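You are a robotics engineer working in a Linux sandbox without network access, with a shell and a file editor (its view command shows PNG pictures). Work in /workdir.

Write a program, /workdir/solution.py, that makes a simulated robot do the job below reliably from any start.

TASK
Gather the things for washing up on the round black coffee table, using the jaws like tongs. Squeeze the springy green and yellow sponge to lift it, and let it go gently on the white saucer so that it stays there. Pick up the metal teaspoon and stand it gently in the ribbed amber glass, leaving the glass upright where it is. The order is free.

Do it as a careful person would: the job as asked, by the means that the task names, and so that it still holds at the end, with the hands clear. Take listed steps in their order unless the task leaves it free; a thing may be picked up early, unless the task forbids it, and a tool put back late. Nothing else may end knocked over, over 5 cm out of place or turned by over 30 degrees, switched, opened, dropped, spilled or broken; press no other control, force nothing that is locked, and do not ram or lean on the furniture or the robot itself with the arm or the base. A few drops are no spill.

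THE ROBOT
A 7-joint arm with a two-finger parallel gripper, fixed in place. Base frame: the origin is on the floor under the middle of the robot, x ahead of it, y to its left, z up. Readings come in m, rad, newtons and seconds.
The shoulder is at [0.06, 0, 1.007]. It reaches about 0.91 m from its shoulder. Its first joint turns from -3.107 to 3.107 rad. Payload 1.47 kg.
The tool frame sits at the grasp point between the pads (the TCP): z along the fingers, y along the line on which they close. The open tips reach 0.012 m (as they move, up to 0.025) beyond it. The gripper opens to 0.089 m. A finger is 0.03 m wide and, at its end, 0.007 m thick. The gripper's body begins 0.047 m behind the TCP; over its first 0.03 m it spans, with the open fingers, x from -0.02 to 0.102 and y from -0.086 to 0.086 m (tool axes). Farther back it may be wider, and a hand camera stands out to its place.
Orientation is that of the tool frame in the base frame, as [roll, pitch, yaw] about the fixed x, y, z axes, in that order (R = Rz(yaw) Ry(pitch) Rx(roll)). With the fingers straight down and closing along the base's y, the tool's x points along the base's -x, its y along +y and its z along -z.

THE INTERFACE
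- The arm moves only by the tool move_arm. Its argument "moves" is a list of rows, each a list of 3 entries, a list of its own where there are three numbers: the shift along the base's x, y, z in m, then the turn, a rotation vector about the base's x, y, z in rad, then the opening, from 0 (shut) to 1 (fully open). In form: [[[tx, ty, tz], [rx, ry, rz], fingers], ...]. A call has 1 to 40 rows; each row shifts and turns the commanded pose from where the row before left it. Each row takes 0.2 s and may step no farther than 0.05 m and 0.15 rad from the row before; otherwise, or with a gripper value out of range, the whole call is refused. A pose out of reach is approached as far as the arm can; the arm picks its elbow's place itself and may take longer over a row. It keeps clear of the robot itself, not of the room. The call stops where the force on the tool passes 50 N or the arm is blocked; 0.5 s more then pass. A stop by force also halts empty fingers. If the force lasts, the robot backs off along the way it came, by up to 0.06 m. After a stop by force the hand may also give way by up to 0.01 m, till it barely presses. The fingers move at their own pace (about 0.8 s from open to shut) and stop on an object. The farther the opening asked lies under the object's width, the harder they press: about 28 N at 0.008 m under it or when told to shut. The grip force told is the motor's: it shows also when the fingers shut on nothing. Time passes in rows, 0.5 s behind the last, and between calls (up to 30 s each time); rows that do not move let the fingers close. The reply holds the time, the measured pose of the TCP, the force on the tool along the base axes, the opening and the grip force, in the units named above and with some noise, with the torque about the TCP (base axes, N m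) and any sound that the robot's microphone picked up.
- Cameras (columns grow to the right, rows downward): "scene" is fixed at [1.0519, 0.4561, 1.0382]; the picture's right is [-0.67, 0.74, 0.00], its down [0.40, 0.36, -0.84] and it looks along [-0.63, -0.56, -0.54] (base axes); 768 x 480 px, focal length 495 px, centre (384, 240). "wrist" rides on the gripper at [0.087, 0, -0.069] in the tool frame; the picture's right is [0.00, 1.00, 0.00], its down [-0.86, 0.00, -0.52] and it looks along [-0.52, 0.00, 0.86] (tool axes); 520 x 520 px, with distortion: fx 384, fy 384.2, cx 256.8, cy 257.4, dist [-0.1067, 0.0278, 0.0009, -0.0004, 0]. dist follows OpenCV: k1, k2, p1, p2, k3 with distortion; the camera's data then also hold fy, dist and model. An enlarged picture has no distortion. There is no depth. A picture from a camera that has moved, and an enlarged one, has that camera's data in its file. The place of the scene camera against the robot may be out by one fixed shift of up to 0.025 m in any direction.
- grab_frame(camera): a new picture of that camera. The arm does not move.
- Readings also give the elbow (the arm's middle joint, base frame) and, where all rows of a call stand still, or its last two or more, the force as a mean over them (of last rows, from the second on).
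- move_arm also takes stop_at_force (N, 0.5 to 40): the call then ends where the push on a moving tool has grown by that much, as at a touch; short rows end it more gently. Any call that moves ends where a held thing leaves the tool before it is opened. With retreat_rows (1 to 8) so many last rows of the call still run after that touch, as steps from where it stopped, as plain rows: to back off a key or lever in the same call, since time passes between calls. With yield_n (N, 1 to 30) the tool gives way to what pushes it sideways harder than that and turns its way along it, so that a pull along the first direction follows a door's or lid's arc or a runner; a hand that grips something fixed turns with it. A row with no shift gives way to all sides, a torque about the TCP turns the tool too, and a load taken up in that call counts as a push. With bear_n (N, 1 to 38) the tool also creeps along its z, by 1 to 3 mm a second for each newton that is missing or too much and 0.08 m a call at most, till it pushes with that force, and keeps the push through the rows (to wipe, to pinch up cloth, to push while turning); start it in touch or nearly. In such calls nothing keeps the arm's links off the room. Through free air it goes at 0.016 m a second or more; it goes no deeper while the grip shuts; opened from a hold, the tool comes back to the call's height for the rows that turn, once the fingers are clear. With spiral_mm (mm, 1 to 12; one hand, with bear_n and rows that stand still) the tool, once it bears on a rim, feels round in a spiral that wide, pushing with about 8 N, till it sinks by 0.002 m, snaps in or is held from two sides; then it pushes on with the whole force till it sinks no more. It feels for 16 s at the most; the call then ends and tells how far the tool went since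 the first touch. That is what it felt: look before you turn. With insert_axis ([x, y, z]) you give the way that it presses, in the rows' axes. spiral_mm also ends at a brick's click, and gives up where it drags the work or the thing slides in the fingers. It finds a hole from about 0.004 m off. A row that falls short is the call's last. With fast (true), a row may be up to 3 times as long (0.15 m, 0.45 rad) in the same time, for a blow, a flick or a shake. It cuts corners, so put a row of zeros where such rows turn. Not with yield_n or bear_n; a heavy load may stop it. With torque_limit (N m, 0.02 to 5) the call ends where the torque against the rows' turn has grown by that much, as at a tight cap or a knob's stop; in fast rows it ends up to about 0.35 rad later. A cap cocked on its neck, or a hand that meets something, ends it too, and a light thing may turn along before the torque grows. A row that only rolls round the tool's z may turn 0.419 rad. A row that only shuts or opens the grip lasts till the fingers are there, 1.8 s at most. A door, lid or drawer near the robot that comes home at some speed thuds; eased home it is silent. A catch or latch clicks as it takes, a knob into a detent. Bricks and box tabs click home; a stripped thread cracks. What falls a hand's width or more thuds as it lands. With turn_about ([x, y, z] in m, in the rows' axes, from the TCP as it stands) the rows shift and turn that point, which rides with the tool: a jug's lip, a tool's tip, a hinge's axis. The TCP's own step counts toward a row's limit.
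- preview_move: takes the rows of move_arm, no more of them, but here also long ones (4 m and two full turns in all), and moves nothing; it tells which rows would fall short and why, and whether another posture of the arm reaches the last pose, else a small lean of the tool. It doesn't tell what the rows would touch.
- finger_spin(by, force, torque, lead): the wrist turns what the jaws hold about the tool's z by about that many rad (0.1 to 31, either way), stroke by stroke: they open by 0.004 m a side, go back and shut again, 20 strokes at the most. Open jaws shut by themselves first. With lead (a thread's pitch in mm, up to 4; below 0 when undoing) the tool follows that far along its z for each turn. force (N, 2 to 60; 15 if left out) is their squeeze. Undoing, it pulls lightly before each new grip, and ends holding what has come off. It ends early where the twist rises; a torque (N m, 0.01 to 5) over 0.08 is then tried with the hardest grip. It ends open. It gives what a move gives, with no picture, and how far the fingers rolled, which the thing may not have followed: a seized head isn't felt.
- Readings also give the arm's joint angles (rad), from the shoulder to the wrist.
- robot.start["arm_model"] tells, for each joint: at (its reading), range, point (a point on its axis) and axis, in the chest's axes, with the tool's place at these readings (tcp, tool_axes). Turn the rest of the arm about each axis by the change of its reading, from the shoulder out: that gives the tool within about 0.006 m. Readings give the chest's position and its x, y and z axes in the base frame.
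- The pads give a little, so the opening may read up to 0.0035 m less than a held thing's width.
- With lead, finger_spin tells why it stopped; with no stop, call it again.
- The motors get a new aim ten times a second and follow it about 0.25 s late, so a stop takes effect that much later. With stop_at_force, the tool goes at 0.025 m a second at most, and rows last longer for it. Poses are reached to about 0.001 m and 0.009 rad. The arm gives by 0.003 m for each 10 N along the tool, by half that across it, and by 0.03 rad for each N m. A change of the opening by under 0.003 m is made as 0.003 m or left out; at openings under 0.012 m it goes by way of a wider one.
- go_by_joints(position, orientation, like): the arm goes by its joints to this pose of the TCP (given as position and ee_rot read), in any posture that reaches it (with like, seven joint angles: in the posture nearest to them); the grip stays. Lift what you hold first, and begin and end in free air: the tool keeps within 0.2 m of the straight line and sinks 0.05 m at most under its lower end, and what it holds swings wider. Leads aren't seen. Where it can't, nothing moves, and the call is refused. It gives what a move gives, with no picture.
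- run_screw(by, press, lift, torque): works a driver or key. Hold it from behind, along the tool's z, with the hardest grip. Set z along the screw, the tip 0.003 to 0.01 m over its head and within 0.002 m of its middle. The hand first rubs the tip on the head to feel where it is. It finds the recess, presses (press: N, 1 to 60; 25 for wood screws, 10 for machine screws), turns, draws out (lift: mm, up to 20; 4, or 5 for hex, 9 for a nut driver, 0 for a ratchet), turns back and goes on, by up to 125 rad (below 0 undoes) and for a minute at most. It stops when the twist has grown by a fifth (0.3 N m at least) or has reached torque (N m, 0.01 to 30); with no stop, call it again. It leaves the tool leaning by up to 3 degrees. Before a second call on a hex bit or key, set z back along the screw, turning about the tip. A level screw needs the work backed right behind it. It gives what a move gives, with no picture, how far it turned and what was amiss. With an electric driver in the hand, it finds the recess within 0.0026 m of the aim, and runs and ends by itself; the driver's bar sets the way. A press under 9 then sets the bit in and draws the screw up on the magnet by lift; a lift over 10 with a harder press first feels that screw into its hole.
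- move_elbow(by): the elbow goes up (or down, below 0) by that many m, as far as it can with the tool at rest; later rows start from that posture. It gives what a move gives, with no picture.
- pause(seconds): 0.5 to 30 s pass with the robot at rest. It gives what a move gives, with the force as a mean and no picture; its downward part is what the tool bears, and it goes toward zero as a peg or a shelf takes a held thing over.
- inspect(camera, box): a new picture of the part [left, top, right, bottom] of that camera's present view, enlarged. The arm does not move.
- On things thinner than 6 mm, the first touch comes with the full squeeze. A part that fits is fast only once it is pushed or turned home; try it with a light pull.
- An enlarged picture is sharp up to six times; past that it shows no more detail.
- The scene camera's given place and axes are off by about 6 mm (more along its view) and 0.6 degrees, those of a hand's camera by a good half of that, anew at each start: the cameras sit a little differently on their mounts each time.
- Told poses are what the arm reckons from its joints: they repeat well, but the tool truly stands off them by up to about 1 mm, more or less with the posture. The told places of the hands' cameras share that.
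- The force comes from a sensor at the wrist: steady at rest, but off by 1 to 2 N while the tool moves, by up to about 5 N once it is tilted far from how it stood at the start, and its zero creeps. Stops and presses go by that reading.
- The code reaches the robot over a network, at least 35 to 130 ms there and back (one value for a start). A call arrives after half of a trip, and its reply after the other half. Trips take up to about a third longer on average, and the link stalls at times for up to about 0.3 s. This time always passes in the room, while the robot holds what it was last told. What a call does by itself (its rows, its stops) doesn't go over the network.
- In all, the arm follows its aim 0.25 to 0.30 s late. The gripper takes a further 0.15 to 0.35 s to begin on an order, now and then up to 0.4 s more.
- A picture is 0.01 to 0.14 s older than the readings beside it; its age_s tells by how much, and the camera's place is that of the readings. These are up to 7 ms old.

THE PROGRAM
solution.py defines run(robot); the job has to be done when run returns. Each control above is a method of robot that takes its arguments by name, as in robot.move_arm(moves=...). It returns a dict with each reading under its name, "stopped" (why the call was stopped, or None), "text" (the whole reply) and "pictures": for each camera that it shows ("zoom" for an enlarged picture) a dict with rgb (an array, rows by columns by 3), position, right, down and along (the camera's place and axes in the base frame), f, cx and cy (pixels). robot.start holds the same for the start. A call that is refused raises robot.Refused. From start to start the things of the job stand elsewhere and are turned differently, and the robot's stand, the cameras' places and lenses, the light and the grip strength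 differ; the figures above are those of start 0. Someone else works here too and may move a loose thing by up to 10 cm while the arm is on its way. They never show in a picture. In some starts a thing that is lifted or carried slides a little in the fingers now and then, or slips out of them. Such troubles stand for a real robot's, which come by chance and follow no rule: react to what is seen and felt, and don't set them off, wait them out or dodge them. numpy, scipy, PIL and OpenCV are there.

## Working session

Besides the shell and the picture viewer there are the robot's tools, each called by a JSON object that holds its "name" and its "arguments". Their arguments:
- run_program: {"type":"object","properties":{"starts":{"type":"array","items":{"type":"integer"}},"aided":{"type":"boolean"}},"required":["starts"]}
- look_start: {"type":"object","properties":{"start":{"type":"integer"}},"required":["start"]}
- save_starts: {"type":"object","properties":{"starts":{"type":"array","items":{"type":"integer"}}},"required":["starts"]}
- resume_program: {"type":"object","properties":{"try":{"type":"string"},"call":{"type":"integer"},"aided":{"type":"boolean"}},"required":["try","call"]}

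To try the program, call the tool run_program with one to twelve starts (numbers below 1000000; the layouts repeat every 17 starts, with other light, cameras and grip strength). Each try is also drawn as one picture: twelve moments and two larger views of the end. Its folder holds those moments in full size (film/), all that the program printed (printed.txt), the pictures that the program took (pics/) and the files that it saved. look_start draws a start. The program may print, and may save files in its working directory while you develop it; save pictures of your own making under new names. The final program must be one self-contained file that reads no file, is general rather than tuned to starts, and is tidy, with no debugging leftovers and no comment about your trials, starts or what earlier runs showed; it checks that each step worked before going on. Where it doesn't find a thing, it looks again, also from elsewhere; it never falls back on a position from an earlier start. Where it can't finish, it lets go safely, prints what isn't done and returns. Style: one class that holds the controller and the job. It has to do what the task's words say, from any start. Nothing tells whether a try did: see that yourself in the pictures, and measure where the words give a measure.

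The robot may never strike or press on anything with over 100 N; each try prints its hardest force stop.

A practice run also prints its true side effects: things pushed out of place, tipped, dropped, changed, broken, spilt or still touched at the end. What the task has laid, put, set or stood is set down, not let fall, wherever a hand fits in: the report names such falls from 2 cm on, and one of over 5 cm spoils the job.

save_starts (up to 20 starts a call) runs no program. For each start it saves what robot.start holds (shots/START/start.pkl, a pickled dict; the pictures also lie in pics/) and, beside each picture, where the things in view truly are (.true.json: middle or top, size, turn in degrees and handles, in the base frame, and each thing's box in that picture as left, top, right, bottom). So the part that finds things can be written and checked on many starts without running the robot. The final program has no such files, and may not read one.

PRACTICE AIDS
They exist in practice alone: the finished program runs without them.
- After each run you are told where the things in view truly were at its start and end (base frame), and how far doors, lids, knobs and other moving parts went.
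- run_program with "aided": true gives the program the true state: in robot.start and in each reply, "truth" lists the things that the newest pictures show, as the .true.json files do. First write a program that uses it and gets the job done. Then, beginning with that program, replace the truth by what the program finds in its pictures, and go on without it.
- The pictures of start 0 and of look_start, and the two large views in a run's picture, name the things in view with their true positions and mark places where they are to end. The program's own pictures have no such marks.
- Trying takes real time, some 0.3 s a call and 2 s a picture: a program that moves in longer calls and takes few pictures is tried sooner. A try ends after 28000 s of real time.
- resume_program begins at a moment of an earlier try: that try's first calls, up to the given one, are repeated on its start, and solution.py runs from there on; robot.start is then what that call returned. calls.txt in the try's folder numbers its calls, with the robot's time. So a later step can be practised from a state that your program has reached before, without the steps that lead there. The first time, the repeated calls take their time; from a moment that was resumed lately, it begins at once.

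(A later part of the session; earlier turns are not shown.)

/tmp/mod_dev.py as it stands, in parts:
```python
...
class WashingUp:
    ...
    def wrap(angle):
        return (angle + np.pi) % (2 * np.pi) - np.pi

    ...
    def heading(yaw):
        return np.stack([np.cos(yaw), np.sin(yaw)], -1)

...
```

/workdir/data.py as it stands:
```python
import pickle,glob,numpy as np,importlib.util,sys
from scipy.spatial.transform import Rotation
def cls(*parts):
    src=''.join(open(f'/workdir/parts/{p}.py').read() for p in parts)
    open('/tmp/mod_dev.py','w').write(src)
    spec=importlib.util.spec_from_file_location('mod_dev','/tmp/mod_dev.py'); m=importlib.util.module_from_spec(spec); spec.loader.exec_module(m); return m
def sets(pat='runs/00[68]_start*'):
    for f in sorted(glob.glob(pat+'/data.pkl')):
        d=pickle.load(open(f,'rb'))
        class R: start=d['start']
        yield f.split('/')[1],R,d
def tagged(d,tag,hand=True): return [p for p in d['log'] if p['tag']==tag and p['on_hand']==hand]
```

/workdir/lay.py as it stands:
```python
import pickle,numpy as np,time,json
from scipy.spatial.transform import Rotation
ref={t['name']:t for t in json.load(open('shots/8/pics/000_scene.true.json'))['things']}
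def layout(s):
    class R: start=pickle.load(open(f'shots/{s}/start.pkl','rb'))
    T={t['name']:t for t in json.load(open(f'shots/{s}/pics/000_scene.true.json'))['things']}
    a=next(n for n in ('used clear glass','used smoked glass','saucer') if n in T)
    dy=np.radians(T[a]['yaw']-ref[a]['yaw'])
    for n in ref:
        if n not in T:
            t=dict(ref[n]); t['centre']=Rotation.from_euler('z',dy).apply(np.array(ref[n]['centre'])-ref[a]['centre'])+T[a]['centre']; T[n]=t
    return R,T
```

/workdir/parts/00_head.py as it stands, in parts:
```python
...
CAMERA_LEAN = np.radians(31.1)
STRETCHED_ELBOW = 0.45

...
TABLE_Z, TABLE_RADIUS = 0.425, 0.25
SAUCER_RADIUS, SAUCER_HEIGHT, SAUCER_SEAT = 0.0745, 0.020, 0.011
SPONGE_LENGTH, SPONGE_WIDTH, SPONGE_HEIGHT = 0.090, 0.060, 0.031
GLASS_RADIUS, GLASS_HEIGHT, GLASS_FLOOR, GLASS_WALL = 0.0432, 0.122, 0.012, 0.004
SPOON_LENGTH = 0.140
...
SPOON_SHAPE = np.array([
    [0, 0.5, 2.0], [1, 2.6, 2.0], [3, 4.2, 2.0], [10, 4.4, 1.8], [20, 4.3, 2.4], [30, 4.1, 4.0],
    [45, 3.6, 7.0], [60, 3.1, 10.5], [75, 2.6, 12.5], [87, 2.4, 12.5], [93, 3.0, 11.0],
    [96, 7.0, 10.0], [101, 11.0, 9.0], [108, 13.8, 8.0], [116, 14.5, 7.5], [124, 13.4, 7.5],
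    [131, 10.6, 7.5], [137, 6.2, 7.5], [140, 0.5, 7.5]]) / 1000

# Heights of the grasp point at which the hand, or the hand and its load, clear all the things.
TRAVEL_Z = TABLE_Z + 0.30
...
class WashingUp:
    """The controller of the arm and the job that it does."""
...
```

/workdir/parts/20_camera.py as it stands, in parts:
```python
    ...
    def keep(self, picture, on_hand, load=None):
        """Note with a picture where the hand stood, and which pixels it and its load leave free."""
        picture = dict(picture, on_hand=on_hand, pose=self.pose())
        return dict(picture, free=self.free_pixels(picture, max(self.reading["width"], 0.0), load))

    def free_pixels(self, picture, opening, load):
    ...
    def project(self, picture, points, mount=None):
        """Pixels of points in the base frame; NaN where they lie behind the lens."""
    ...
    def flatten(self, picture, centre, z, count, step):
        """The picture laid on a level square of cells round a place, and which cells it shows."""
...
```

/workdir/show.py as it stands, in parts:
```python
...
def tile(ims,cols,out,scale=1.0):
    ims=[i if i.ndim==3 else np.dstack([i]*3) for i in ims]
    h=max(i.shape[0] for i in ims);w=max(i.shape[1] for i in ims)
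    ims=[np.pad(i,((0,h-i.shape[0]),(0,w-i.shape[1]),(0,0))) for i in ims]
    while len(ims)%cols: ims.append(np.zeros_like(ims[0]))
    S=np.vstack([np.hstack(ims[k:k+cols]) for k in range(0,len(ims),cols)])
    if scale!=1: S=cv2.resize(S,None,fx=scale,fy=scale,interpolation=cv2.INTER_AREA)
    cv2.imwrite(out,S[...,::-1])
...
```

View /tmp/a.png

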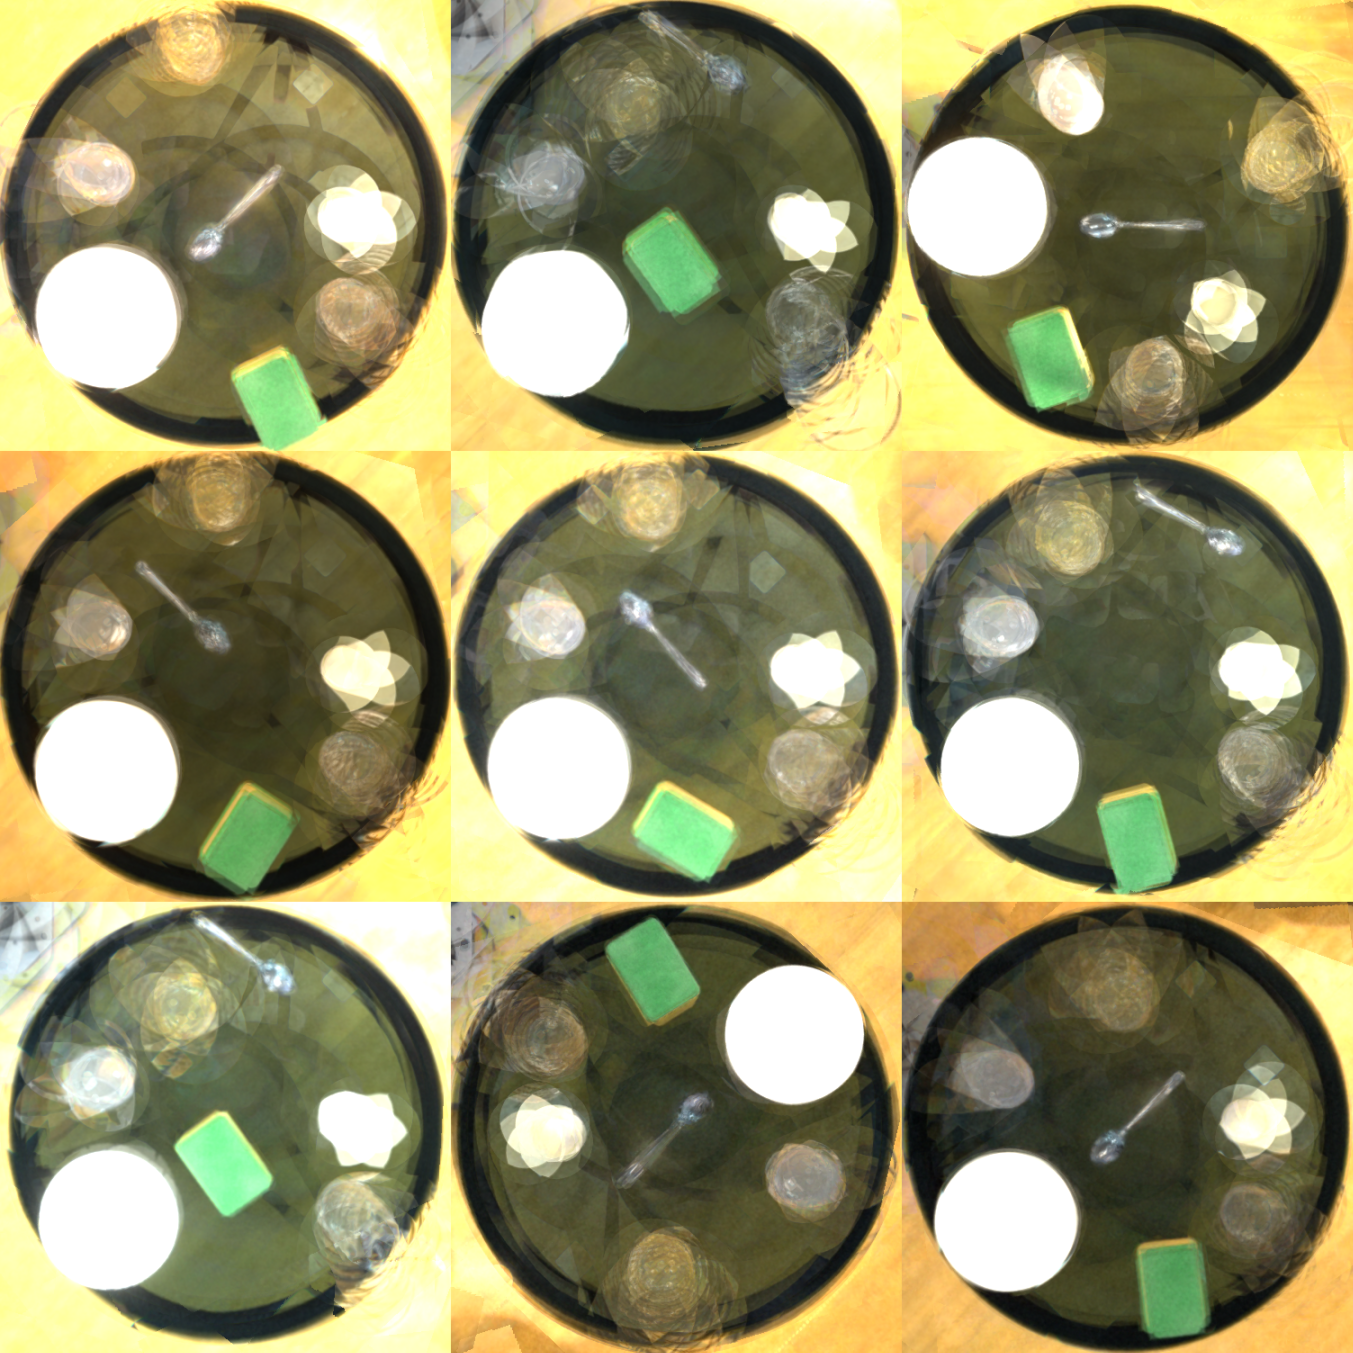

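View /tmp/b.png

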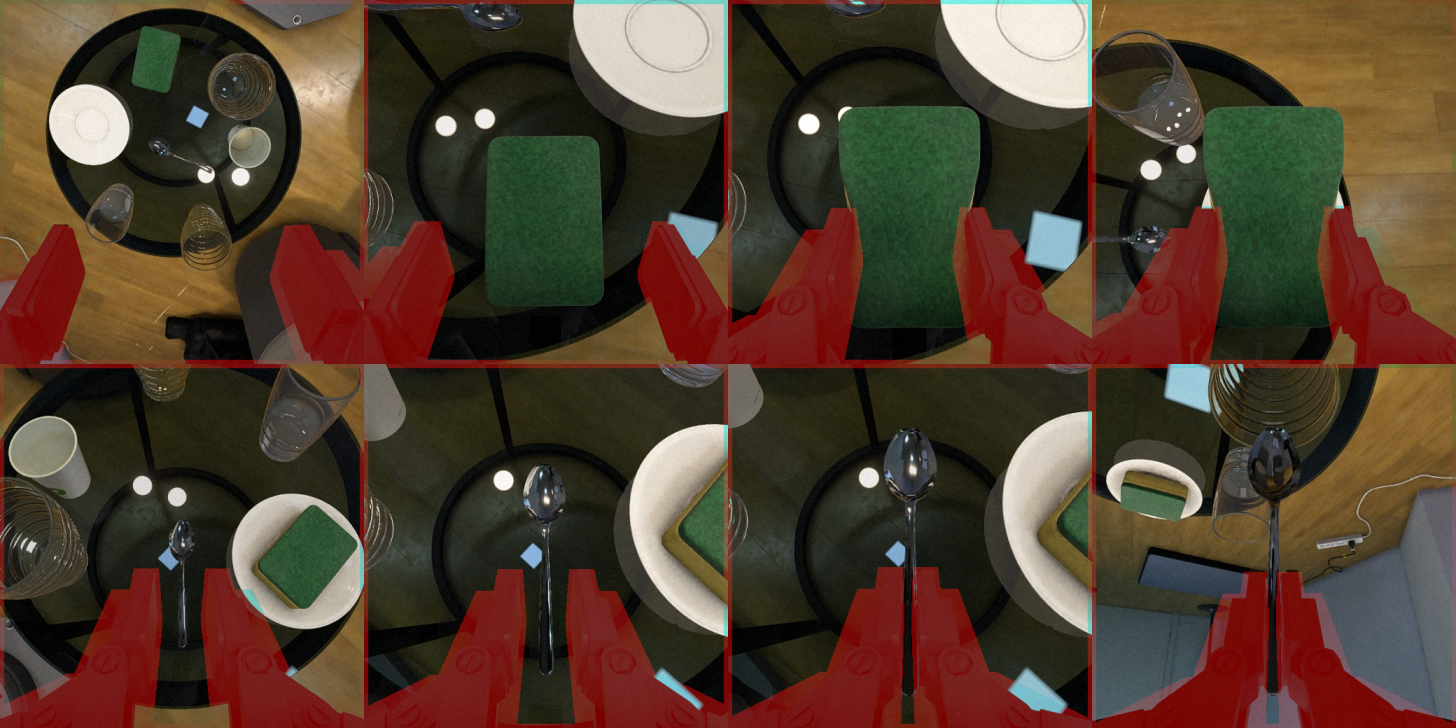

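```bash
cd /workdir && cat > parts/30_see.py <<'E'

    # ---------------------------------------------------------------- finding things

    @staticmethod
    def outline(kind):
        """A thing's outline as complex points, counter-clockwise, and their heights over the table."""
        if kind == "spoon":
            along = np.linspace(0.001, SPOON_LENGTH - 0.001, 40)
            half, height = (np.interp(along, SPOON_SHAPE[:, 0], column) for column in SPOON_SHAPE.T[1:])
            side = along - SPOON_LENGTH / 2 - 1j * half
            return np.r_[side, side[::-1].conj()], np.r_[height, height[::-1]].clip(0.003, 0.011) // 0.004 * 0.004 + 0.003
        circle = np.exp(2j * np.pi * np.arange(64) / 64)
        if kind == "sponge":
            reach = ((2 * circle.real / SPONGE_LENGTH) ** 12 + (2 * circle.imag / SPONGE_WIDTH) ** 12) ** (-1 / 12)
            return reach * circle, np.full(len(circle), SPONGE_HEIGHT)
        radius, height = RIMS[kind]
        return radius * circle, np.full(len(circle), height)

    def edges(self, pictures, kind, centre, z, count, step):
        """The summed edge directions of the flattened pictures, and how many of them show each cell."""
        tint, faint, power = LOOKS.get(kind, LOOKS["vessel"])
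        total, seen = 0, 0
        for picture in pictures:
            rgb, free = self.flatten(picture, centre, z, count, step)
            shade = cv2.GaussianBlur(np.log(rgb + 12) @ np.float32(tint), (0, 0), 0.6)
            slope = (cv2.Sobel(shade, -1, 1, 0) + 1j * cv2.Sobel(shade, -1, 0, 1)) / 8
            total = total + free * (slope / np.hypot(np.abs(slope), faint)) ** power
            seen = seen + free.astype(np.float32)
        return total, seen, power

    def fit_map(self, pictures, kind, centre, reach, step, yaws=(0.0,), lift=0.0):
        """How well the outline fits the pictures at each turn and each cell round a place, from -1 to 1."""
        points, heights = self.outline(kind)
        inward = np.exp(1j * np.angle(1j * (np.roll(points, -1) - np.roll(points, 1))))
        margin, cells = int(np.abs(points).max() / step) + 2, int(round(reach / step))
        layers = {height: self.edges(pictures, kind, centre, TABLE_Z + lift + height, cells + margin, step)
                  for height in set(heights)}
        fits, shown = np.zeros((2, len(yaws), 2 * cells + 1, 2 * cells + 1), np.float32)
        for fit, share, turn in zip(fits, shown, np.exp(1j * np.asarray(yaws))):
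            for point, normal, height in zip(points * turn / step, inward * turn, heights):
                total, seen, power = layers[height]
                row, column = margin + round(point.imag), margin + round(point.real)
                window = np.s_[row:row + 2 * cells + 1, column:column + 2 * cells + 1]
                fit += (total[window] * np.complex64(normal.conjugate() ** power)).real
                share += seen[window]
        whole = len(points) * len(pictures)
        return fits / np.maximum(shown, 0.35 * whole), shown / whole

    def best_fit(self, pictures, kind, centre, reach, step, yaws=(0.0,), lift=0.0):
        fits, shown = self.fit_map(pictures, kind, centre, reach, step, yaws, lift)
        index = np.unravel_index(np.argmax(fits), fits.shape)
        weights = np.zeros_like(fits[0])
        near = tuple(slice(max(at - 2, 0), at + 3) for at in index[1:])
        weights[near] = np.maximum(fits[index[0]][near] - 0.8 * fits[index] , 0) + 1e-9
        cell = np.array(ndimage.center_of_mass(weights))[::-1] - fits.shape[1] // 2
        return dict(xy=centre + step * cell, yaw=yaws[index[0]], fit=float(fits[index]), shown=float(shown[index]))
E
python3 - <<'E'
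s=open('/workdir/parts/00_head.py').read()
s=s.replace('''# Heights of the grasp''','''# Round things: the radius of the rim and its height over the table.
RIMS = {"table": (TABLE_RADIUS, 0.0), "saucer": (SAUCER_RADIUS, SAUCER_HEIGHT),
        "ribbed glass": (0.0440, GLASS_HEIGHT), "clear glass": (0.0350, 0.118), "paper cup": (0.0325, 0.078)}
# How an outline shows: weights of log red, green and blue, the slope that counts as faint, and
# 1 if that shade rises toward the inside or 2 if it may rise or fall.
LOOKS = {"table": ((-0.5, -0.4, -0.1), 0.08, 1), "saucer": ((0.4, 0.3, 0.3), 0.12, 1),
         "sponge": ((-1.0, 1.0, 0.0), 0.05, 1), "spoon": ((0.25, 0.25, 0.5), 0.06, 2),
         "vessel": ((0.4, 0.4, 0.2), 0.04, 2)}

# Heights of the grasp''')
open('/workdir/parts/00_head.py','w').write(s)
E
cat > /tmp/a.py <<'E'
import sys,time,json; sys.path.insert(0,'/workdir')
from data import *; from show import tile
from lay import layout
np.set_printoptions(suppress=True,precision=3,linewidth=200)
m=cls('00_head','10_arm','20_camera','30_see')
for s in range(17):
    R,T=layout(s); w=m.WashingUp(R)
    a,b=(np.array(T[k]['centre'][:2]) for k in('used clear glass','used smoked glass')); d=(b-a)/np.linalg.norm(b-a)
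    c=(a+b)/2-0.0093*d+0.017*np.array([d[1],-d[0]])
    p=w.keep(R.start['pictures']['scene'],False); t=time.time()
    out=[]
    for step in (0.005,0.008):
        f,sh=w.fit_map([p],'table',w.shoulder[:2],0.85,step); f=f[0]
        i=np.unravel_index(f.argmax(),f.shape); xy=w.shoulder[:2]+step*(np.array(i[::-1])-f.shape[0]//2); best=f.max()
        Y,X=np.indices(f.shape); g=np.where(np.hypot(Y-i[0],X-i[1])*step>0.08,f,0)
        out.append(f'{(xy-c)*1000} {best:.2f} second {g.max():.2f} shown {sh[0][i]:.2f}')
    print(s,*out,round(time.time()-t,1))
E
python3 /tmp/a.py 2>&1 | tail -20
```

```text
0 [ 9.184 -8.634] 0.63 second 0.42 shown 0.94 [11.184  2.366] 0.70 second 0.51 shown 0.89 0.1
1 [ 1.939 20.966] 0.71 second 0.58 shown 0.59 [-919.061 -813.034] 0.80 second 0.69 shown 0.42 0.0
2 [  9.016 -34.366] 0.82 second 0.40 shown 0.98 [  8.016 -34.366] 0.85 second 0.48 shown 0.98 0.0
3 [-1.084 -5.366] 0.78 second 0.46 shown 0.67 [ 3.916 -9.366] 0.77 second 0.50 shown 0.67 0.0
4 [-1.084  4.534] 0.85 second 0.44 shown 0.75 [-6.084  8.534] 0.84 second 0.54 shown 0.78 0.0
5 [-4.084  7.634] 0.87 second 0.53 shown 0.73 [-2.084  9.634] 0.87 second 0.64 shown 0.73 0.0
6 [-10.116  -6.434] 0.85 second 0.36 shown 1.00 [-12.116  -6.434] 0.85 second 0.44 shown 1.00 0.0
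7 [30.984  6.366] 0.81 second 0.37 shown 0.77 [26.984  8.366] 0.81 second 0.45 shown 0.78 0.0
8 [-2.016 18.178] 0.82 second 0.36 shown 0.91 [-5.016 14.178] 0.81 second 0.42 shown 0.92 0.0
9 [21.469  0.977] 0.76 second 0.39 shown 1.00 [21.469 -2.023] 0.73 second 0.41 shown 1.00 0.0
10 [22.42  6.6 ] 0.79 second 0.38 shown 0.77 [23.42  0.6 ] 0.77 second 0.46 shown 0.77 0.0
11 [ 5.084 -2.722] 0.75 second 0.40 shown 1.00 [ 1.084 -5.722] 0.76 second 0.47 shown 1.00 0.0
12 [ 1.916 -7.266] 0.63 second 0.34 shown 1.00 [  6.916 -18.266] 0.74 second 0.37 shown 1.00 0.0
13 [ -6.431 -11.335] 0.81 second 0.42 shown 0.72 [-15.431  -5.335] 0.79 second 0.49 shown 0.75 0.0
14 [ -8.061 -18.022] 0.87 second 0.34 shown 1.00 [ -8.061 -11.022] 0.89 second 0.37 shown 1.00 0.0
15 [ 7.084 11.566] 0.79 second 0.36 shown 1.00 [ 7.084 17.566] 0.80 second 0.41 shown 1.00 0.0
16 [ 12.184 -18.734] 0.81 second 0.36 shown 0.69 [  9.184 -14.734] 0.80 second 0.42 shown 0.69 0.0
```

```bash
cd /workdir && cat > /tmp/a.py <<'E'
import sys,time,json; sys.path.insert(0,'/workdir')
from data import *; from show import tile
from scipy import optimize
np.set_printoptions(suppress=True,precision=1,linewidth=200)
m=cls('00_head','10_arm','20_camera','30_see')
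for n,R,d in sets():
    w=m.WashingUp(R)
    for p in d['log']: p['free']=w.free_pixels(p,p['opening'],None)
    S=tagged(d,'survey')[:6]; T=tagged(d,'survey')[5]['truth']
    t=time.time()
    tb=w.best_fit(S,'table',d['table']+0.02,0.08,0.004)
    sa=w.best_fit(S,'saucer',tb['xy'],0.22,0.003)
    sp=w.best_fit(S,'sponge',tb['xy'],0.24,0.003,np.radians(np.arange(0,180,6)))
    print(n,'table',1000*(tb['xy']-d['table']),round(tb['fit'],2),'saucer',1000*(sa['xy']-T['saucer']['centre'][:2]),round(sa['fit'],2),'sponge',1000*(sp['xy']-T['sponge']['centre'][:2]),round(sp['fit'],2))
    for k,e in (('table',tb),('saucer',sa),('sponge',sp)):
        r=[w.best_fit([p],k,e['xy'],0.015,0.001,[e['yaw']]) for p in S]
        print('   ',k,*[f"{1000*(q['xy']-e['xy'])} {q['fit']:.2f}" for q in r])
    print(round(time.time()-t,1))
E
python3 /tmp/a.py 2>&1 | tail -60
```

```text
006_start0 table [-1.2  1.8] 0.76 saucer [ 1.3 -1.5] 0.86 sponge [ 0.  -2.3] 0.84
    table [3.2 2.6] 0.79 [ 5.2 -1.3] 0.86 [ 3.6 -5. ] 0.68 [-1.4 -6.4] 0.73 [-5.1 -3.9] 0.64 [-1.9  1.9] 0.81
    saucer [0.7 3.7] 0.95 [2.6 0.4] 0.92 [ 1.2 -2.7] 0.86 [-2.6 -3. ] 0.88 [-4.6  1.1] 0.77 [-3.1  4.1] 0.93
    sponge [1.3 3.8] 0.66 [ 4.9 -0.1] 0.61 [ 2.2 -3. ] 0.70 [-1.  -4.8] 0.73 [-3.8 -2. ] 0.70 [-2.8  2.2] 0.65
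0.3
006_start1 table [-2.7 -1.5] 0.75 saucer [-2.6 -0.9] 0.76 sponge [-1.2  1.1] 0.72
    table [-1.6  5.9] 0.94 [4.5 3.3] 0.87 [ 6.2 -5. ] 0.67 [ 2.8 -6.6] 0.83 [-4.  -4.9] 0.76 [-3.3  1.7] 0.72
    saucer [0.6 7. ] 0.86 [6.1 1.8] 0.94 [ 3.9 -3.5] 0.77 [-1.1 -5. ] 0.89 [-5.8 -1.3] 0.86 [-4.4  4.1] 0.77
    sponge [0.  4.9] 0.65 [4.9 2. ] 0.66 [ 4.4 -4. ] 0.60 [-1.5 -5.9] 0.63 [-5.  -3.3] 0.65 [-4.9  2. ] 0.64
0.3
008_start10 table [-1.2 -0.7] 0.74 saucer [2.6 0.9] 0.97 sponge [ 0.4 -1.2] 0.88
    table [-0.4 -0.2] 0.67 [-0.4  0.4] 0.69 [0.5 1. ] 0.71 [1.4 0.7] 0.76 [ 1.7 -0.5] 0.65 [ 0.9 -2.4] 0.57
    saucer [-1.7 -0.9] 0.97 [-1.9  0.4] 0.96 [-1.1  1.1] 0.94 [0.1 0.9] 0.93 [ 0.8 -0.7] 0.95 [ 0.2 -1.9] 0.97
    sponge [-1.1 -1.7] 0.75 [-0.9  0.1] 0.77 [0.9 1. ] 0.69 [ 3.5 -0.5] 0.60 [ 3.4 -2.5] 0.70 [ 1.2 -3.4] 0.76
0.3
008_start11 table [-1.6  0.7] 0.77 saucer [-0.6  0.4] 0.91 sponge [1.2 0.9] 0.83
    table [0.3 0.3] 0.72 [ 2.3 -0.8] 0.74 [ 2.9 -3.6] 0.69 [ 1.5 -2.5] 0.69 [-1.5 -3.1] 0.75 [-1.1 -0.9] 0.76
    saucer [1.1 1.9] 0.87 [ 2.1 -0.5] 0.90 [ 0.8 -2.4] 0.88 [-2.  -1.5] 0.81 [-2.7  1.6] 0.77 [-1.4  2.8] 0.81
    sponge [-0.  0.] 0.54 [ 1.9 -1. ] 0.57 [ 1.2 -3. ] 0.58 [-1. -4.] 0.58 [-2.  -2.1] 0.58 [-2.8 -0.1] 0.54
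0.3
008_start14 table [-0.3  0.7] 0.8 saucer [ 1.  -1.7] 0.9 sponge [ 0.7 -1.2] 0.88
    table [1.  2.4] 0.73 [3.9 0.9] 0.78 [ 2.9 -1.2] 0.75 [ 0.7 -2.4] 0.70 [-0.4 -1.4] 0.76 [-2.6 -0.7] 0.78
    saucer [-0.7  1.9] 0.92 [0.8 1.3] 0.93 [ 1.4 -0.7] 0.89 [-0.6 -1.7] 0.70 [-2.1 -0. ] 0.73 [-1.9  1.7] 0.86
    sponge [-1.1  1. ] 0.74 [0.7 0.7] 0.70 [ 1.2 -1.4] 0.73 [ 0.2 -3.4] 0.68 [-1.8 -3.2] 0.67 [-1.8 -1.1] 0.65
0.3
008_start15 table [-0.5 -0.5] 0.74 saucer [ 2.9 -3.3] 0.91 sponge [-0.2 -2.4] 0.83
    table [-3.2 -2.4] 0.58 [-2.4  2.4] 0.60 [0.8 4.6] 0.41 [3.5 1.7] 0.49 [ 3.6 -1.6] 0.51 [ 1.1 -4. ] 0.58
    saucer [-3.5 -0.6] 0.97 [-3.6  2.6] 0.97 [-0.8  4. ] 0.95 [2.5 1.9] 0.88 [ 2.8 -1.4] 0.89 [-0.7 -2.6] 0.96
    sponge [-3.7 -3.4] 0.76 [-2.7  0. ] 0.71 [0.  2.1] 0.73 [ 3.4 -0.3] 0.72 [ 2.5 -6. ] 0.73 [-1.6 -7. ] 0.68
0.3
008_start18 table [-0.4 -0.5] 0.76 saucer [ 3.1 -3.5] 0.85 sponge [ 0.8 -1.7] 0.84
    table [-3.3 -0.7] 0.79 [-1.8  4.1] 0.74 [3.6 6.9] 0.69 [ 5.2 -0.6] 0.58 [ 3.1 -3.3] 0.63 [-1.3 -3.7] 0.57
    saucer [-4.8  1.2] 0.90 [-3.   3.4] 0.94 [0.2 4. ] 0.74 [3.2 1. ] 0.83 [ 2.  -2.8] 0.80 [-1.7 -2.7] 0.79
    sponge [-4.4 -0.8] 0.72 [-2.4  3.1] 0.78 [1.1 4.1] 0.71 [4.1 0.2] 0.75 [ 3. -4.] 0.74 [-1.8 -4.9] 0.72
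0.3
008_start3 table [-0.3 -1.9] 0.71 saucer [-2.6  0.9] 0.77 sponge [-1.8 -0.6] 0.72
    table [-7.8  1.6] 0.65 [-3.5  7.5] 0.81 [3.6 6.5] 0.74 [6.3 0.2] 0.82 [ 1.9 -5.3] 0.76 [-5.1 -4.1] 0.85
    saucer [-5.4  0.6] 0.95 [-1.5  5.3] 0.93 [3.9 4.4] 0.87 [ 7.  -1.3] 0.97 [ 3.6 -5.4] 0.98 [-2.3 -5. ] 0.97
    sponge [-5.5  1.9] 0.67 [-2.4  8.2] 0.69 [4.2 8.3] 0.70 [7.1 1.4] 0.66 [ 3.6 -4.3] 0.70 [-2.9 -4. ] 0.68
0.3
008_start6 table [-2.   3.1] 0.82 saucer [-0.2  1.3] 0.96 sponge [-0.4  1.7] 0.88
    table [ 0.9 -0.9] 0.83 [1.9 0.1] 0.85 [ 2.1 -1.5] 0.79 [ 2.7 -2.7] 0.82 [-0. -2.] 0.82 [0.8 0. ] 0.75
    saucer [-0.2  0.9] 0.94 [0.2 0.8] 0.94 [0.2 0.1] 0.92 [-0.1 -0.5] 0.88 [-1. -0.] 0.88 [-0.5  0.8] 0.84
    sponge [-0.5  0. ] 0.68 [-0.   0.6] 0.64 [ 0.9 -0.2] 0.62 [ 0.2 -1.1] 0.68 [-0.5 -1.9] 0.67 [-1.  -1.1] 0.68
0.3
008_start7 table [-1.6  0.8] 0.71 saucer [ 0.1 -1.9] 0.9 sponge [-1.8 -0.1] 0.79
    table [-3.1 -3.6] 0.80 [-2.9  2.1] 0.79 [1.  5.9] 0.74 [5.8 0.2] 0.70 [ 4.2 -4.4] 0.77 [-0.  -5.6] 0.67
    saucer [-3.5 -1.5] 0.92 [-3.7  2.1] 0.95 [-1.   3.9] 0.94 [2.9 1.7] 0.87 [ 3.4 -1.8] 0.89 [-0.1 -3.7] 0.91
    sponge [-3.4 -4.1] 0.72 [-3.1  0.7] 0.66 [-0.7  1.9] 0.66 [ 4.  -0.5] 0.70 [ 5.1 -5.9] 0.70 [ 0.3 -8. ] 0.70
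0.3
```

```bash
cd /workdir && cat >> parts/30_see.py <<'E'

    def calibrate(self, pictures, marks):
        """Correct the hand camera's mount so that all pictures agree on where the marks (kind, place) are."""
        sightings = []
        for number, (kind, place) in enumerate(marks):
            z = TABLE_Z + self.outline(kind)[1][0]
            for picture in pictures:
                seen = self.best_fit([picture], kind, place["xy"], 0.012, 0.001, [place["yaw"]])
                if seen["shown"] > 0.8 and seen["fit"] > 0.5:
                    sightings.append((picture, number, z, self.project(picture, np.r_[seen["xy"], z])))

        def misses(unknowns):
            mount, places = unknowns[:6], unknowns[6:].reshape(-1, 2)
            return np.concatenate([mount / MOUNT_PLAY, (places - guess).ravel() / 0.02] + [
                (self.project(picture, np.r_[places[number], z], mount) - pixel) / 0.4
                for picture, number, z, pixel in sightings])

        guess = np.array([place["xy"] for _, place in marks])
        self.mount = optimize.least_squares(misses, np.r_[self.mount, guess.ravel()], loss="soft_l1", x_scale=0.003).x[:6]
        self.dbg = misses(optimize.least_squares(misses, np.r_[self.mount, guess.ravel()], loss="soft_l1", x_scale=0.003).x)[6+guess.size:]*0.4
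E
sed -i 's/^STRETCHED_ELBOW/MOUNT_PLAY = np.array([0.003, 0.003, 0.003, 0.006, 0.006, 0.006])\nSTRETCHED_ELBOW/' parts/00_head.py
cat > /tmp/a.py <<'E'
import sys,time,json; sys.path.insert(0,'/workdir')
from data import *; from show import tile
from scipy import optimize,ndimage
np.set_printoptions(suppress=True,precision=1,linewidth=200)
m=cls('00_head','10_arm','20_camera','30_see')
for n,R,d in sets():
    w=m.WashingUp(R)
    for p in d['log']: p['free']=w.free_pixels(p,p['opening'],None)
    S=tagged(d,'survey')[:6]; T=tagged(d,'survey')[5]['truth']
    t=time.time()
    tb=w.best_fit(S,'table',d['table']+0.02,0.08,0.004)
    sa=w.best_fit(S,'saucer',tb['xy'],0.22,0.003)
    sp=w.best_fit(S,'sponge',tb['xy'],0.24,0.003,np.radians(np.arange(0,180,3)))
    w.calibrate(S,[('saucer',sa),('sponge',sp)])
    print(n,'mount',w.mount*1000,'rms',w.dbg.std().round(2))
    for k in ('ribbed glass','clear glass','paper cup'):
        step=0.001
        f,sh=w.fit_map(S,k,tb['xy'],0.24,step); f=f[0]
        pk=np.argwhere(f==ndimage.maximum_filter(f,51)); pk=pk[np.argsort(-f[tuple(pk.T)])][:4]
        o=[]
        for i in pk:
            xy=tb['xy']+step*(i[::-1]-f.shape[0]//2)
            nn=min(T,key=lambda q:np.linalg.norm(xy-T[q]['centre'][:2]))
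            o.append(f"{f[tuple(i)]:.2f} {nn.replace('used ','')[:6]} {1000*(xy-T[nn]['centre'][:2])} |")
        print('   ',k,*o)
    print(round(time.time()-t,1))
E
python3 /tmp/a.py 2>&1 | tail -60
```

```text
006_start0 mount [-1.9 -0.9 -0.3 -2.9 -3.6 -0.4] rms 0.27
    ribbed glass 0.64 smoked [ 1.7 -1.1] | 0.57 amber  [-0.3 -0.1] | 0.29 paper  [-14.3  -2.1] | 0.20 clear  [11.7 -8.1] |
    clear glass 0.55 clear  [-1.3 -0.1] | 0.43 smoked [-10.3  -7.1] | 0.37 amber  [-3.3  8.9] | 0.24 paper  [-2.3 -4.1] |
    paper cup 0.60 paper  [ 1.7 -1.1] | 0.38 smoked [-0.3 -3.1] | 0.30 amber  [-3.3  6.9] | 0.22 clear  [-8.3 -5.1] |
0.8
006_start1 mount [-4.5 -1.4 -0.2 -0.6 -2.1  0.9] rms 0.3
    ribbed glass 0.73 smoked [1.3 2.6] | 0.72 amber  [-0.7  0.6] | 0.26 clear  [ 9.3 -5.4] | 0.19 paper  [-12.7  -7.4] |
    clear glass 0.73 clear  [-2.7  0.6] | 0.45 smoked [-3.7 -5.4] | 0.36 amber  [-13.7   1.6] | 0.17 saucer [ 22.3 -40.4] |
    paper cup 0.56 paper  [0.3 0.6] | 0.43 amber  [-2.7 -4.4] | 0.41 smoked [-3.7 -2.4] | 0.26 clear  [ 4.3 -0.4] |
0.8
008_start10 mount [ 1.   2.  -0.3  1.3  0.7 -0.2] rms 0.31
    ribbed glass 0.68 smoked [-1.  -3.4] | 0.62 amber  [-2.  -0.4] | 0.24 clear  [-9.   8.6] | 0.17 paper  [-8.  -8.4] |
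    clear glass 0.72 clear  [-1.   1.6] | 0.50 smoked [  4.  -10.4] | 0.46 amber  [-8.   0.6] | 0.17 paper  [  4.  -12.4] |
    paper cup 0.71 paper  [-0.  -0.4] | 0.41 smoked [-0.   7.6] | 0.36 amber  [ 13.  -11.4] | 0.27 clear  [-7.  -0.4] |
0.7
008_start11 mount [-1.1  0.  -0.6  1.1 -2.  -0.2] rms 0.41
    ribbed glass 0.63 smoked [4.4 0.8] | 0.55 amber  [ 1.4 -2.2] | 0.31 clear  [8.4 0.8] | 0.19 paper  [-11.6  -1.2] |
    clear glass 0.59 clear  [-2.6 -2.2] | 0.42 smoked [ 0.4 -5.2] | 0.33 amber  [-6.6  2.8] | 0.22 paper  [-4.6  3.8] |
    paper cup 0.50 paper  [4.4 1.8] | 0.36 smoked [9.4 3.8] | 0.33 amber  [-1.6 -1.2] | 0.25 clear  [-2.6 -6.2] |
0.7
008_start14 mount [ 0.2  0.3 -0.4 -0.7 -3.6 -1.4] rms 0.28
    ribbed glass 0.64 smoked [1.7 0.8] | 0.56 amber  [ 1.7 -0.2] | 0.26 clear  [9.7 2.8] | 0.16 paper  [-12.3  -1.2] |
    clear glass 0.56 clear  [-0.3  1.8] | 0.38 smoked [-6.3  0.8] | 0.33 amber  [-0.3  7.8] | 0.19 saucer [ 22.7 -24.2] |
    paper cup 0.53 paper  [1.7 0.8] | 0.34 smoked [-1.3 -1.2] | 0.26 amber  [1.7 1.8] | 0.22 clear  [-4.3  3.8] |
0.7
008_start15 mount [ 1.  -0.1 -0.3 -4.7  3.4  0.7] rms 0.27
    ribbed glass 0.67 smoked [-3.1 -2.4] | 0.55 amber  [1.9 1.6] | 0.24 clear  [16.9  1.6] | 0.24 paper  [-16.1  -2.4] |
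    clear glass 0.68 clear  [ 2.9 -1.4] | 0.48 smoked [-6.1 -6.4] | 0.38 amber  [4.9 7.6] | 0.24 paper  [-6.1 -1.4] |
    paper cup 0.72 paper  [-0.1  0.6] | 0.39 smoked [2.9 6.6] | 0.30 amber  [ 7.9 -0.4] | 0.23 clear  [ 3.9 -5.4] |
0.7
008_start18 mount [ 1.3  1.9 -0.2 -4.1 -1.9 -1.4] rms 0.29
    ribbed glass 0.63 amber  [1.5 0.6] | 0.53 smoked [-1.5 -3.4] | 0.22 clear  [13.5 -6.4] | 0.17 paper  [-14.5  -6.4] |
    clear glass 0.64 clear  [0.5 0.6] | 0.40 smoked [-3.5 -6.4] | 0.32 amber  [-11.5  -2.4] | 0.19 saucer [ 24.5 -40.4] |
    paper cup 0.54 paper  [0.5 0.6] | 0.33 smoked [6.5 3.6] | 0.25 amber  [-0.5  1.6] | 0.24 clear  [-2.5 -0.4] |
0.8
008_start3 mount [-0.9  2.6 -0.2 -6.1 -1.8  0.1] rms 0.29
    ribbed glass 0.64 smoked [-0.2  0. ] | 0.63 amber  [-1.2 -1. ] | 0.24 clear  [-17.2  -2. ] | 0.21 paper  [11.8  0. ] |
    clear glass 0.64 clear  [-1.2  0. ] | 0.42 smoked [6.8 4. ] | 0.35 amber  [10.8 -6. ] | 0.17 paper  [2.8 9. ] |
    paper cup 0.66 paper  [-1.2 -2. ] | 0.38 smoked [ 3.8 -4. ] | 0.33 amber  [ 0.8 18. ] | 0.21 clear  [3.8 9. ] |
0.8
008_start6 mount [-0.4  0.2 -0.3 -0.5 -0.4  0.1] rms 0.23
    ribbed glass 0.62 smoked [0.4 3.2] | 0.57 amber  [0.4 0.2] | 0.28 clear  [10.4  3.2] | 0.18 paper  [-14.6   4.2] |
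    clear glass 0.60 clear  [-1.6  0.2] | 0.39 smoked [-6.6 -3.8] | 0.32 amber  [12.4 -0.8] | 0.20 paper  [-18.6  -0.8] |
    paper cup 0.60 paper  [0.4 2.2] | 0.35 smoked [-1.6  1.2] | 0.25 amber  [ -4.6 -15.8] | 0.24 clear  [-1.6  8.2] |
0.7
008_start7 mount [ 2.1 -0.5 -0.6 -8.1 -1.  -1.1] rms 0.3
    ribbed glass 0.65 smoked [-0.2 -0.1] | 0.59 amber  [-0.2 -0.1] | 0.26 clear  [15.8 -5.1] | 0.14 paper  [-13.2  -1.1] |
    clear glass 0.61 clear  [ 0.8 -1.1] | 0.42 smoked [-5.2 -3.1] | 0.35 amber  [-1.2  7.9] | 0.18 saucer [ 21.8 -28.1] |
    paper cup 0.56 paper  [-0.2  1.9] | 0.34 smoked [-2.2 -1.1] | 0.30 amber  [-0.2  3.9] | 0.26 clear  [  5.8 -10.1] |
0.7
```

```bash
cd /workdir && cat > /tmp/a.py <<'E'
import sys,time,json; sys.path.insert(0,'/workdir')
from data import *; from show import tile
from scipy import optimize,ndimage
np.set_printoptions(suppress=True,precision=1,linewidth=200)
m=cls('00_head','10_arm','20_camera','30_see')
for n,R,d in sets():
    w=m.WashingUp(R)
    for p in d['log']: p['free']=w.free_pixels(p,p['opening'],None)
    S=tagged(d,'survey')[:6]; T=tagged(d,'survey')[5]['truth']
    t=time.time()
    tb=w.best_fit(S,'table',d['table']+0.02,0.08,0.004)
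    sa=w.best_fit(S,'saucer',tb['xy'],0.22,0.003)
    sp=w.best_fit(S,'sponge',tb['xy'],0.24,0.003,np.radians(np.arange(0,180,3)))
    w.calibrate(S,[('saucer',sa),('sponge',sp)])
    ts=T['teaspoon']
    def err(e,ts):
        dd=1000*(e['xy']-ts['centre'][:2]); y=np.radians(ts['yaw']); return f"along {dd@w.heading(y):.1f} across {dd@w.heading(y+np.pi/2):.1f} yaw {np.degrees(w.wrap(e['yaw']-y)):.1f} fit {e['fit']:.2f} sh {e['shown']:.2f}"
    for step in (0.0015,):
        t=time.time(); yaws=np.radians(np.arange(0,360,3))
        f,sh=w.fit_map(S,'spoon',tb['xy'],0.23,step,yaws)
        i=np.unravel_index(f.argmax(),f.shape); e=dict(xy=tb['xy']+step*(np.array(i[:0:-1])-f.shape[1]//2),yaw=yaws[i[0]],fit=f[i],shown=sh[i])
        Y,X=np.indices(f.shape[1:]); far=np.hypot(Y-i[1],X-i[2])*step>0.08
        g=f.max(0)*far; j=np.unravel_index(g.argmax(),g.shape); xy2=tb['xy']+step*(np.array(j[::-1])-f.shape[1]//2)
        nn=min(T,key=lambda q:np.linalg.norm(xy2-T[q]['centre'][:2]))
        print(n,step,err(e,ts),f'far {g.max():.2f} {nn} r {np.linalg.norm(xy2-tb["xy"]):.2f} flipped {f[(i[0]+60)%120].max():.2f}',round(time.time()-t,1))
    e=w.best_fit(S,'spoon',e['xy'],0.01,0.0007,e['yaw']+np.radians(np.arange(-4,4.1,0.5))); print('    fine     ',err(e,ts))
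    for tag in ('top spoon','hover spoon','near spoon'):
        for p in tagged(d,tag):
            ts=p['truth']['teaspoon']
            e=w.best_fit([p],'spoon',np.array(ts['centre'][:2]),0.015,0.0007,np.radians(ts['yaw']+np.arange(-8,8.1,0.5))); 
            o=max(w.best_fit([p],'spoon',np.array(ts['centre'][:2])+0.03*s*w.heading(np.radians(ts['yaw']+90)),0.008,0.0007,np.radians(ts['yaw']+np.arange(-4,4.1,1)))['fit'] for s in (-1,1))
            print('   ',tag,err(e,ts),f'off {o:.2f}')
E
python3 /tmp/a.py 2>&1 | tail -80
```

```text
006_start0 0.0015 along -0.9 across 0.6 yaw 0.0 fit 0.72 sh 1.00 far 0.45 saucer r 0.24 flipped 0.39 1.2
    fine      along -1.0 across 0.9 yaw 0.0 fit 0.58 sh 1.00
    top spoon along -1.8 across 0.1 yaw 0.0 fit 0.76 sh 1.00 off 0.08
    hover spoon along -0.9 across 1.2 yaw 0.0 fit 0.66 sh 1.00 off 0.09
    hover spoon along -0.9 across 0.0 yaw 0.0 fit 0.70 sh 1.00 off 0.18
    near spoon along -0.5 across 1.5 yaw 0.0 fit 0.65 sh 1.00 off 0.24
    near spoon along 0.6 across -0.1 yaw 0.5 fit 0.69 sh 1.00 off 0.12
006_start1 0.0015 along -2.0 across -1.4 yaw 2.0 fit 0.59 sh 1.00 far 0.44 saucer r 0.25 flipped 0.38 1.2
    fine      along -1.5 across -1.1 yaw 0.5 fit 0.56 sh 1.00
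    top spoon along -0.7 across 1.2 yaw 0.5 fit 0.65 sh 1.00 off 0.12
    hover spoon along 0.5 across -0.6 yaw 1.5 fit 0.81 sh 0.70 off 0.19
    near spoon along -5.0 across 0.2 yaw 3.0 fit 0.74 sh 0.94 off 0.17
008_start10 0.0015 along 0.0 across 0.4 yaw 0.0 fit 0.81 sh 1.00 far 0.43 sponge r 0.24 flipped 0.40 1.2
    fine      along 0.1 across 0.3 yaw 0.0 fit 0.66 sh 1.00
    top spoon along -0.5 across 0.2 yaw 0.0 fit 0.81 sh 1.00 off 0.12
    hover spoon along -0.7 across 1.0 yaw 0.0 fit 0.79 sh 1.00 off 0.06
    hover spoon along 0.6 across 1.9 yaw -0.5 fit 0.76 sh 1.00 off 0.35
    near spoon along 0.1 across 1.1 yaw 0.0 fit 0.72 sh 1.00 off 0.18
    near spoon along 0.4 across 1.7 yaw -0.5 fit 0.73 sh 1.00 off 0.08
008_start11 0.0015 along -1.3 across -1.1 yaw 1.0 fit 0.65 sh 1.00 far 0.47 saucer r 0.25 flipped 0.44 1.1
    fine      along -0.7 across -0.8 yaw -0.5 fit 0.57 sh 1.00
    top spoon along -1.1 across 0.4 yaw 0.0 fit 0.68 sh 1.00 off 0.12
    hover spoon along 1.1 across -0.5 yaw 0.0 fit 0.72 sh 0.85 off 0.07
    hover spoon along 0.2 across 0.1 yaw -0.5 fit 0.68 sh 1.00 off 0.12
    near spoon along -1.9 across 0.1 yaw -0.5 fit 0.72 sh 1.00 off 0.18
    near spoon along 1.1 across -0.6 yaw -0.5 fit 0.66 sh 1.00 off 0.17
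008_start14 0.0015 along -1.4 across 0.3 yaw 0.0 fit 0.59 sh 1.00 far 0.46 sponge r 0.24 flipped 0.40 1.2
    fine      along -0.4 across 0.6 yaw 0.0 fit 0.45 sh 1.00
    top spoon along -0.0 across 0.1 yaw 1.5 fit 0.55 sh 1.00 off 0.07
    hover spoon along 1.2 across 0.4 yaw 0.0 fit 0.73 sh 1.00 off 0.07
    hover spoon along 0.9 across -1.1 yaw -0.5 fit 0.73 sh 1.00 off 0.13
    near spoon along 1.6 across 0.2 yaw 0.0 fit 0.79 sh 1.00 off 0.18
    near spoon along 1.5 across -0.5 yaw 0.0 fit 0.79 sh 1.00 off 0.21
008_start15 0.0015 along 2.7 across 0.8 yaw -1.0 fit 0.69 sh 1.00 far 0.47 saucer r 0.24 flipped 0.40 0.9
    fine      along 2.0 across 1.1 yaw -0.5 fit 0.61 sh 1.00
    top spoon along 1.5 across -0.1 yaw 0.5 fit 0.79 sh 1.00 off 0.16
    hover spoon along -1.5 across -0.9 yaw 0.0 fit 0.80 sh 1.00 off 0.23
    hover spoon along 0.4 across -0.4 yaw 1.0 fit 0.78 sh 1.00 off 0.33
    near spoon along -0.6 across -0.8 yaw 0.0 fit 0.74 sh 1.00 off 0.27
    near spoon along 0.1 across -0.4 yaw 0.5 fit 0.74 sh 1.00 off 0.39
008_start18 0.0015 along 0.1 across 0.1 yaw -1.0 fit 0.63 sh 1.00 far 0.43 used smoked glass r 0.24 flipped 0.38 1.1
    fine      along 1.0 across 0.2 yaw 0.0 fit 0.54 sh 1.00
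    top spoon along 0.4 across 0.3 yaw 0.5 fit 0.73 sh 1.00 off 0.11
    hover spoon along -0.5 across -1.2 yaw 0.0 fit 0.72 sh 1.00 off 0.17
    hover spoon along -0.0 across 0.1 yaw -1.0 fit 0.72 sh 1.00 off 0.14
    near spoon along 0.0 across -1.0 yaw 0.0 fit 0.78 sh 0.94 off 0.16
    near spoon along 1.4 across -0.0 yaw -1.0 fit 0.71 sh 1.00 off 0.19
008_start3 0.0015 along -1.2 across -1.2 yaw 0.0 fit 0.67 sh 1.00 far 0.45 saucer r 0.24 flipped 0.39 1.1
    fine      along -0.6 across -1.6 yaw 0.5 fit 0.58 sh 1.00
    top spoon along -1.5 across -1.7 yaw 0.5 fit 0.73 sh 1.00 off 0.10
    hover spoon along -0.5 across -1.5 yaw 0.5 fit 0.73 sh 1.00 off 0.10
    hover spoon along 0.3 across 1.0 yaw 0.5 fit 0.66 sh 1.00 off 0.27
    near spoon along -0.3 across -0.9 yaw 0.5 fit 0.72 sh 1.00 off 0.31
    near spoon along 0.5 across 0.4 yaw 0.5 fit 0.64 sh 1.00 off 0.22
008_start6 0.0015 along 1.9 across -0.4 yaw 0.0 fit 0.68 sh 1.00 far 0.47 saucer r 0.24 flipped 0.40 1.3
    fine      along 1.1 across -0.5 yaw 0.5 fit 0.55 sh 1.00
    top spoon along 3.2 across -1.0 yaw 1.5 fit 0.66 sh 1.00 off 0.11
    hover spoon along 0.9 across -0.5 yaw 0.5 fit 0.65 sh 1.00 off 0.14
    hover spoon along -5.2 across -0.5 yaw 0.0 fit 0.67 sh 1.00 off 0.21
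    near spoon along 1.3 across 0.3 yaw 0.5 fit 0.69 sh 1.00 off 0.32
    near spoon along -3.4 across -0.5 yaw -0.5 fit 0.64 sh 1.00 off 0.12
008_start7 0.0015 along 0.6 across -0.4 yaw -1.0 fit 0.67 sh 1.00 far 0.47 saucer r 0.24 flipped 0.39 1.2
    fine      along 0.6 across 0.5 yaw 0.0 fit 0.59 sh 1.00
    top spoon along 0.7 across -0.4 yaw -1.5 fit 0.63 sh 1.00 off 0.07
    hover spoon along -1.2 across 0.2 yaw 0.0 fit 0.73 sh 1.00 off 0.38
    hover spoon along -1.3 across -0.2 yaw 0.0 fit 0.72 sh 1.00 off 0.29
    near spoon along 0.0 across 1.0 yaw -1.0 fit 0.74 sh 1.00 off 0.18
    near spoon along -0.9 across 0.4 yaw 0.0 fit 0.69 sh 1.00 off 0.21
```

```bash
cd /workdir && cat > /tmp/a.py <<'E'
import sys,time,json,warnings; sys.path.insert(0,'/workdir'); warnings.simplefilter('ignore')
from data import *; from show import tile
np.set_printoptions(suppress=True,precision=2,linewidth=200)
m=cls('00_head','10_arm','20_camera','30_see')
for n,R,d in sets():
    w=m.WashingUp(R)
    for p in d['log']: p['free']=w.free_pixels(p,p['opening'],None)
    S=tagged(d,'survey')[:6]; T=tagged(d,'survey')[5]['truth']
    o=[]
    for z,cnt in ((0.012,18),(0.04,22),(0.07,25)):
        v=[]
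        for k in ('used amber glass','used smoked glass'):
            F=[w.flatten(p,np.array(T[k]['centre'][:2]),0.425+z,cnt,0.001) for p in S]
            a=np.concatenate([f[fr>0] for f,fr in F]); L=np.log(a+4)
            v.append([np.median(L[:,1]-L[:,2]),np.median(L[:,1]-0.6*L[:,0]-0.4*L[:,2])])
        o.append(np.array(v[0])-v[1])
    v=[]
    for k,tag in (('used amber glass','top amber'),('used smoked glass','top smoked')):
        P=tagged(d,tag)
        if not P: break
        f,fr=w.flatten(P[0],np.array(T[k]['centre'][:2]),0.547,30,0.001); L=np.log(f[fr>0]+4)
        v.append([np.median(L[:,1]-L[:,2]),np.median(L[:,1]-0.6*L[:,0]-0.4*L[:,2])])
    print(n,*o,'top',np.array(v[0])-v[1] if len(v)==2 else None)
E
python3 /tmp/a.py 2>&1 | tail -80
```

```text
006_start0 [0.14 0.04] [0.13 0.03] [0.14 0.03] top [0.14 0.03]
006_start1 [0.15 0.03] [0.14 0.03] [0.14 0.04] top [0.12 0.02]
008_start10 [0.15 0.04] [0.15 0.04] [0.16 0.04] top [0.14 0.03]
008_start11 [0.16 0.05] [0.13 0.04] [0.12 0.03] top [0.13 0.03]
008_start14 [0.1  0.04] [0.08 0.03] [0.08 0.03] top [0.12 0.02]
008_start15 [0.11 0.04] [0.09 0.03] [0.07 0.02] top [0.1  0.02]
008_start18 [0.1  0.04] [0.1  0.03] [0.09 0.03] top [0.11 0.02]
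008_start3 [0.15 0.04] [0.15 0.04] [0.15 0.04] top [0.08 0.02]
008_start6 [0.14 0.03] [0.13 0.03] [0.14 0.03] top [0.12 0.02]
008_start7 [0.14 0.04] [0.1  0.03] [0.1  0.03] top [0.11 0.02]
```

```bash
cd /workdir && cat > /tmp/a.py <<'E'
import sys,time,json,warnings; sys.path.insert(0,'/workdir'); warnings.simplefilter('ignore')
from data import *; from show import tile
np.set_printoptions(suppress=True,precision=2,linewidth=200)
m=cls('00_head','10_arm','20_camera','30_see')
ims=[]
for n,R,d in sets():
    w=m.WashingUp(R)
    for p in d['log']: p['free']=w.free_pixels(p,p['opening'],None)
    for p in tagged(d,'top amber')[:1]+tagged(d,'end amber')[:2]:
        if not tagged(d,'end amber'): continue
        f,fr=w.flatten(p,np.array(p['truth']['used amber glass']['centre'][:2]),0.547,130,0.0005)
        ims.append(np.clip(f*1.6,0,255).astype(np.uint8))
tile(ims,6,'/tmp/a.png',1)
E
python3 /tmp/a.py 2>&1 | tail -80
```

```text
(no output)
```

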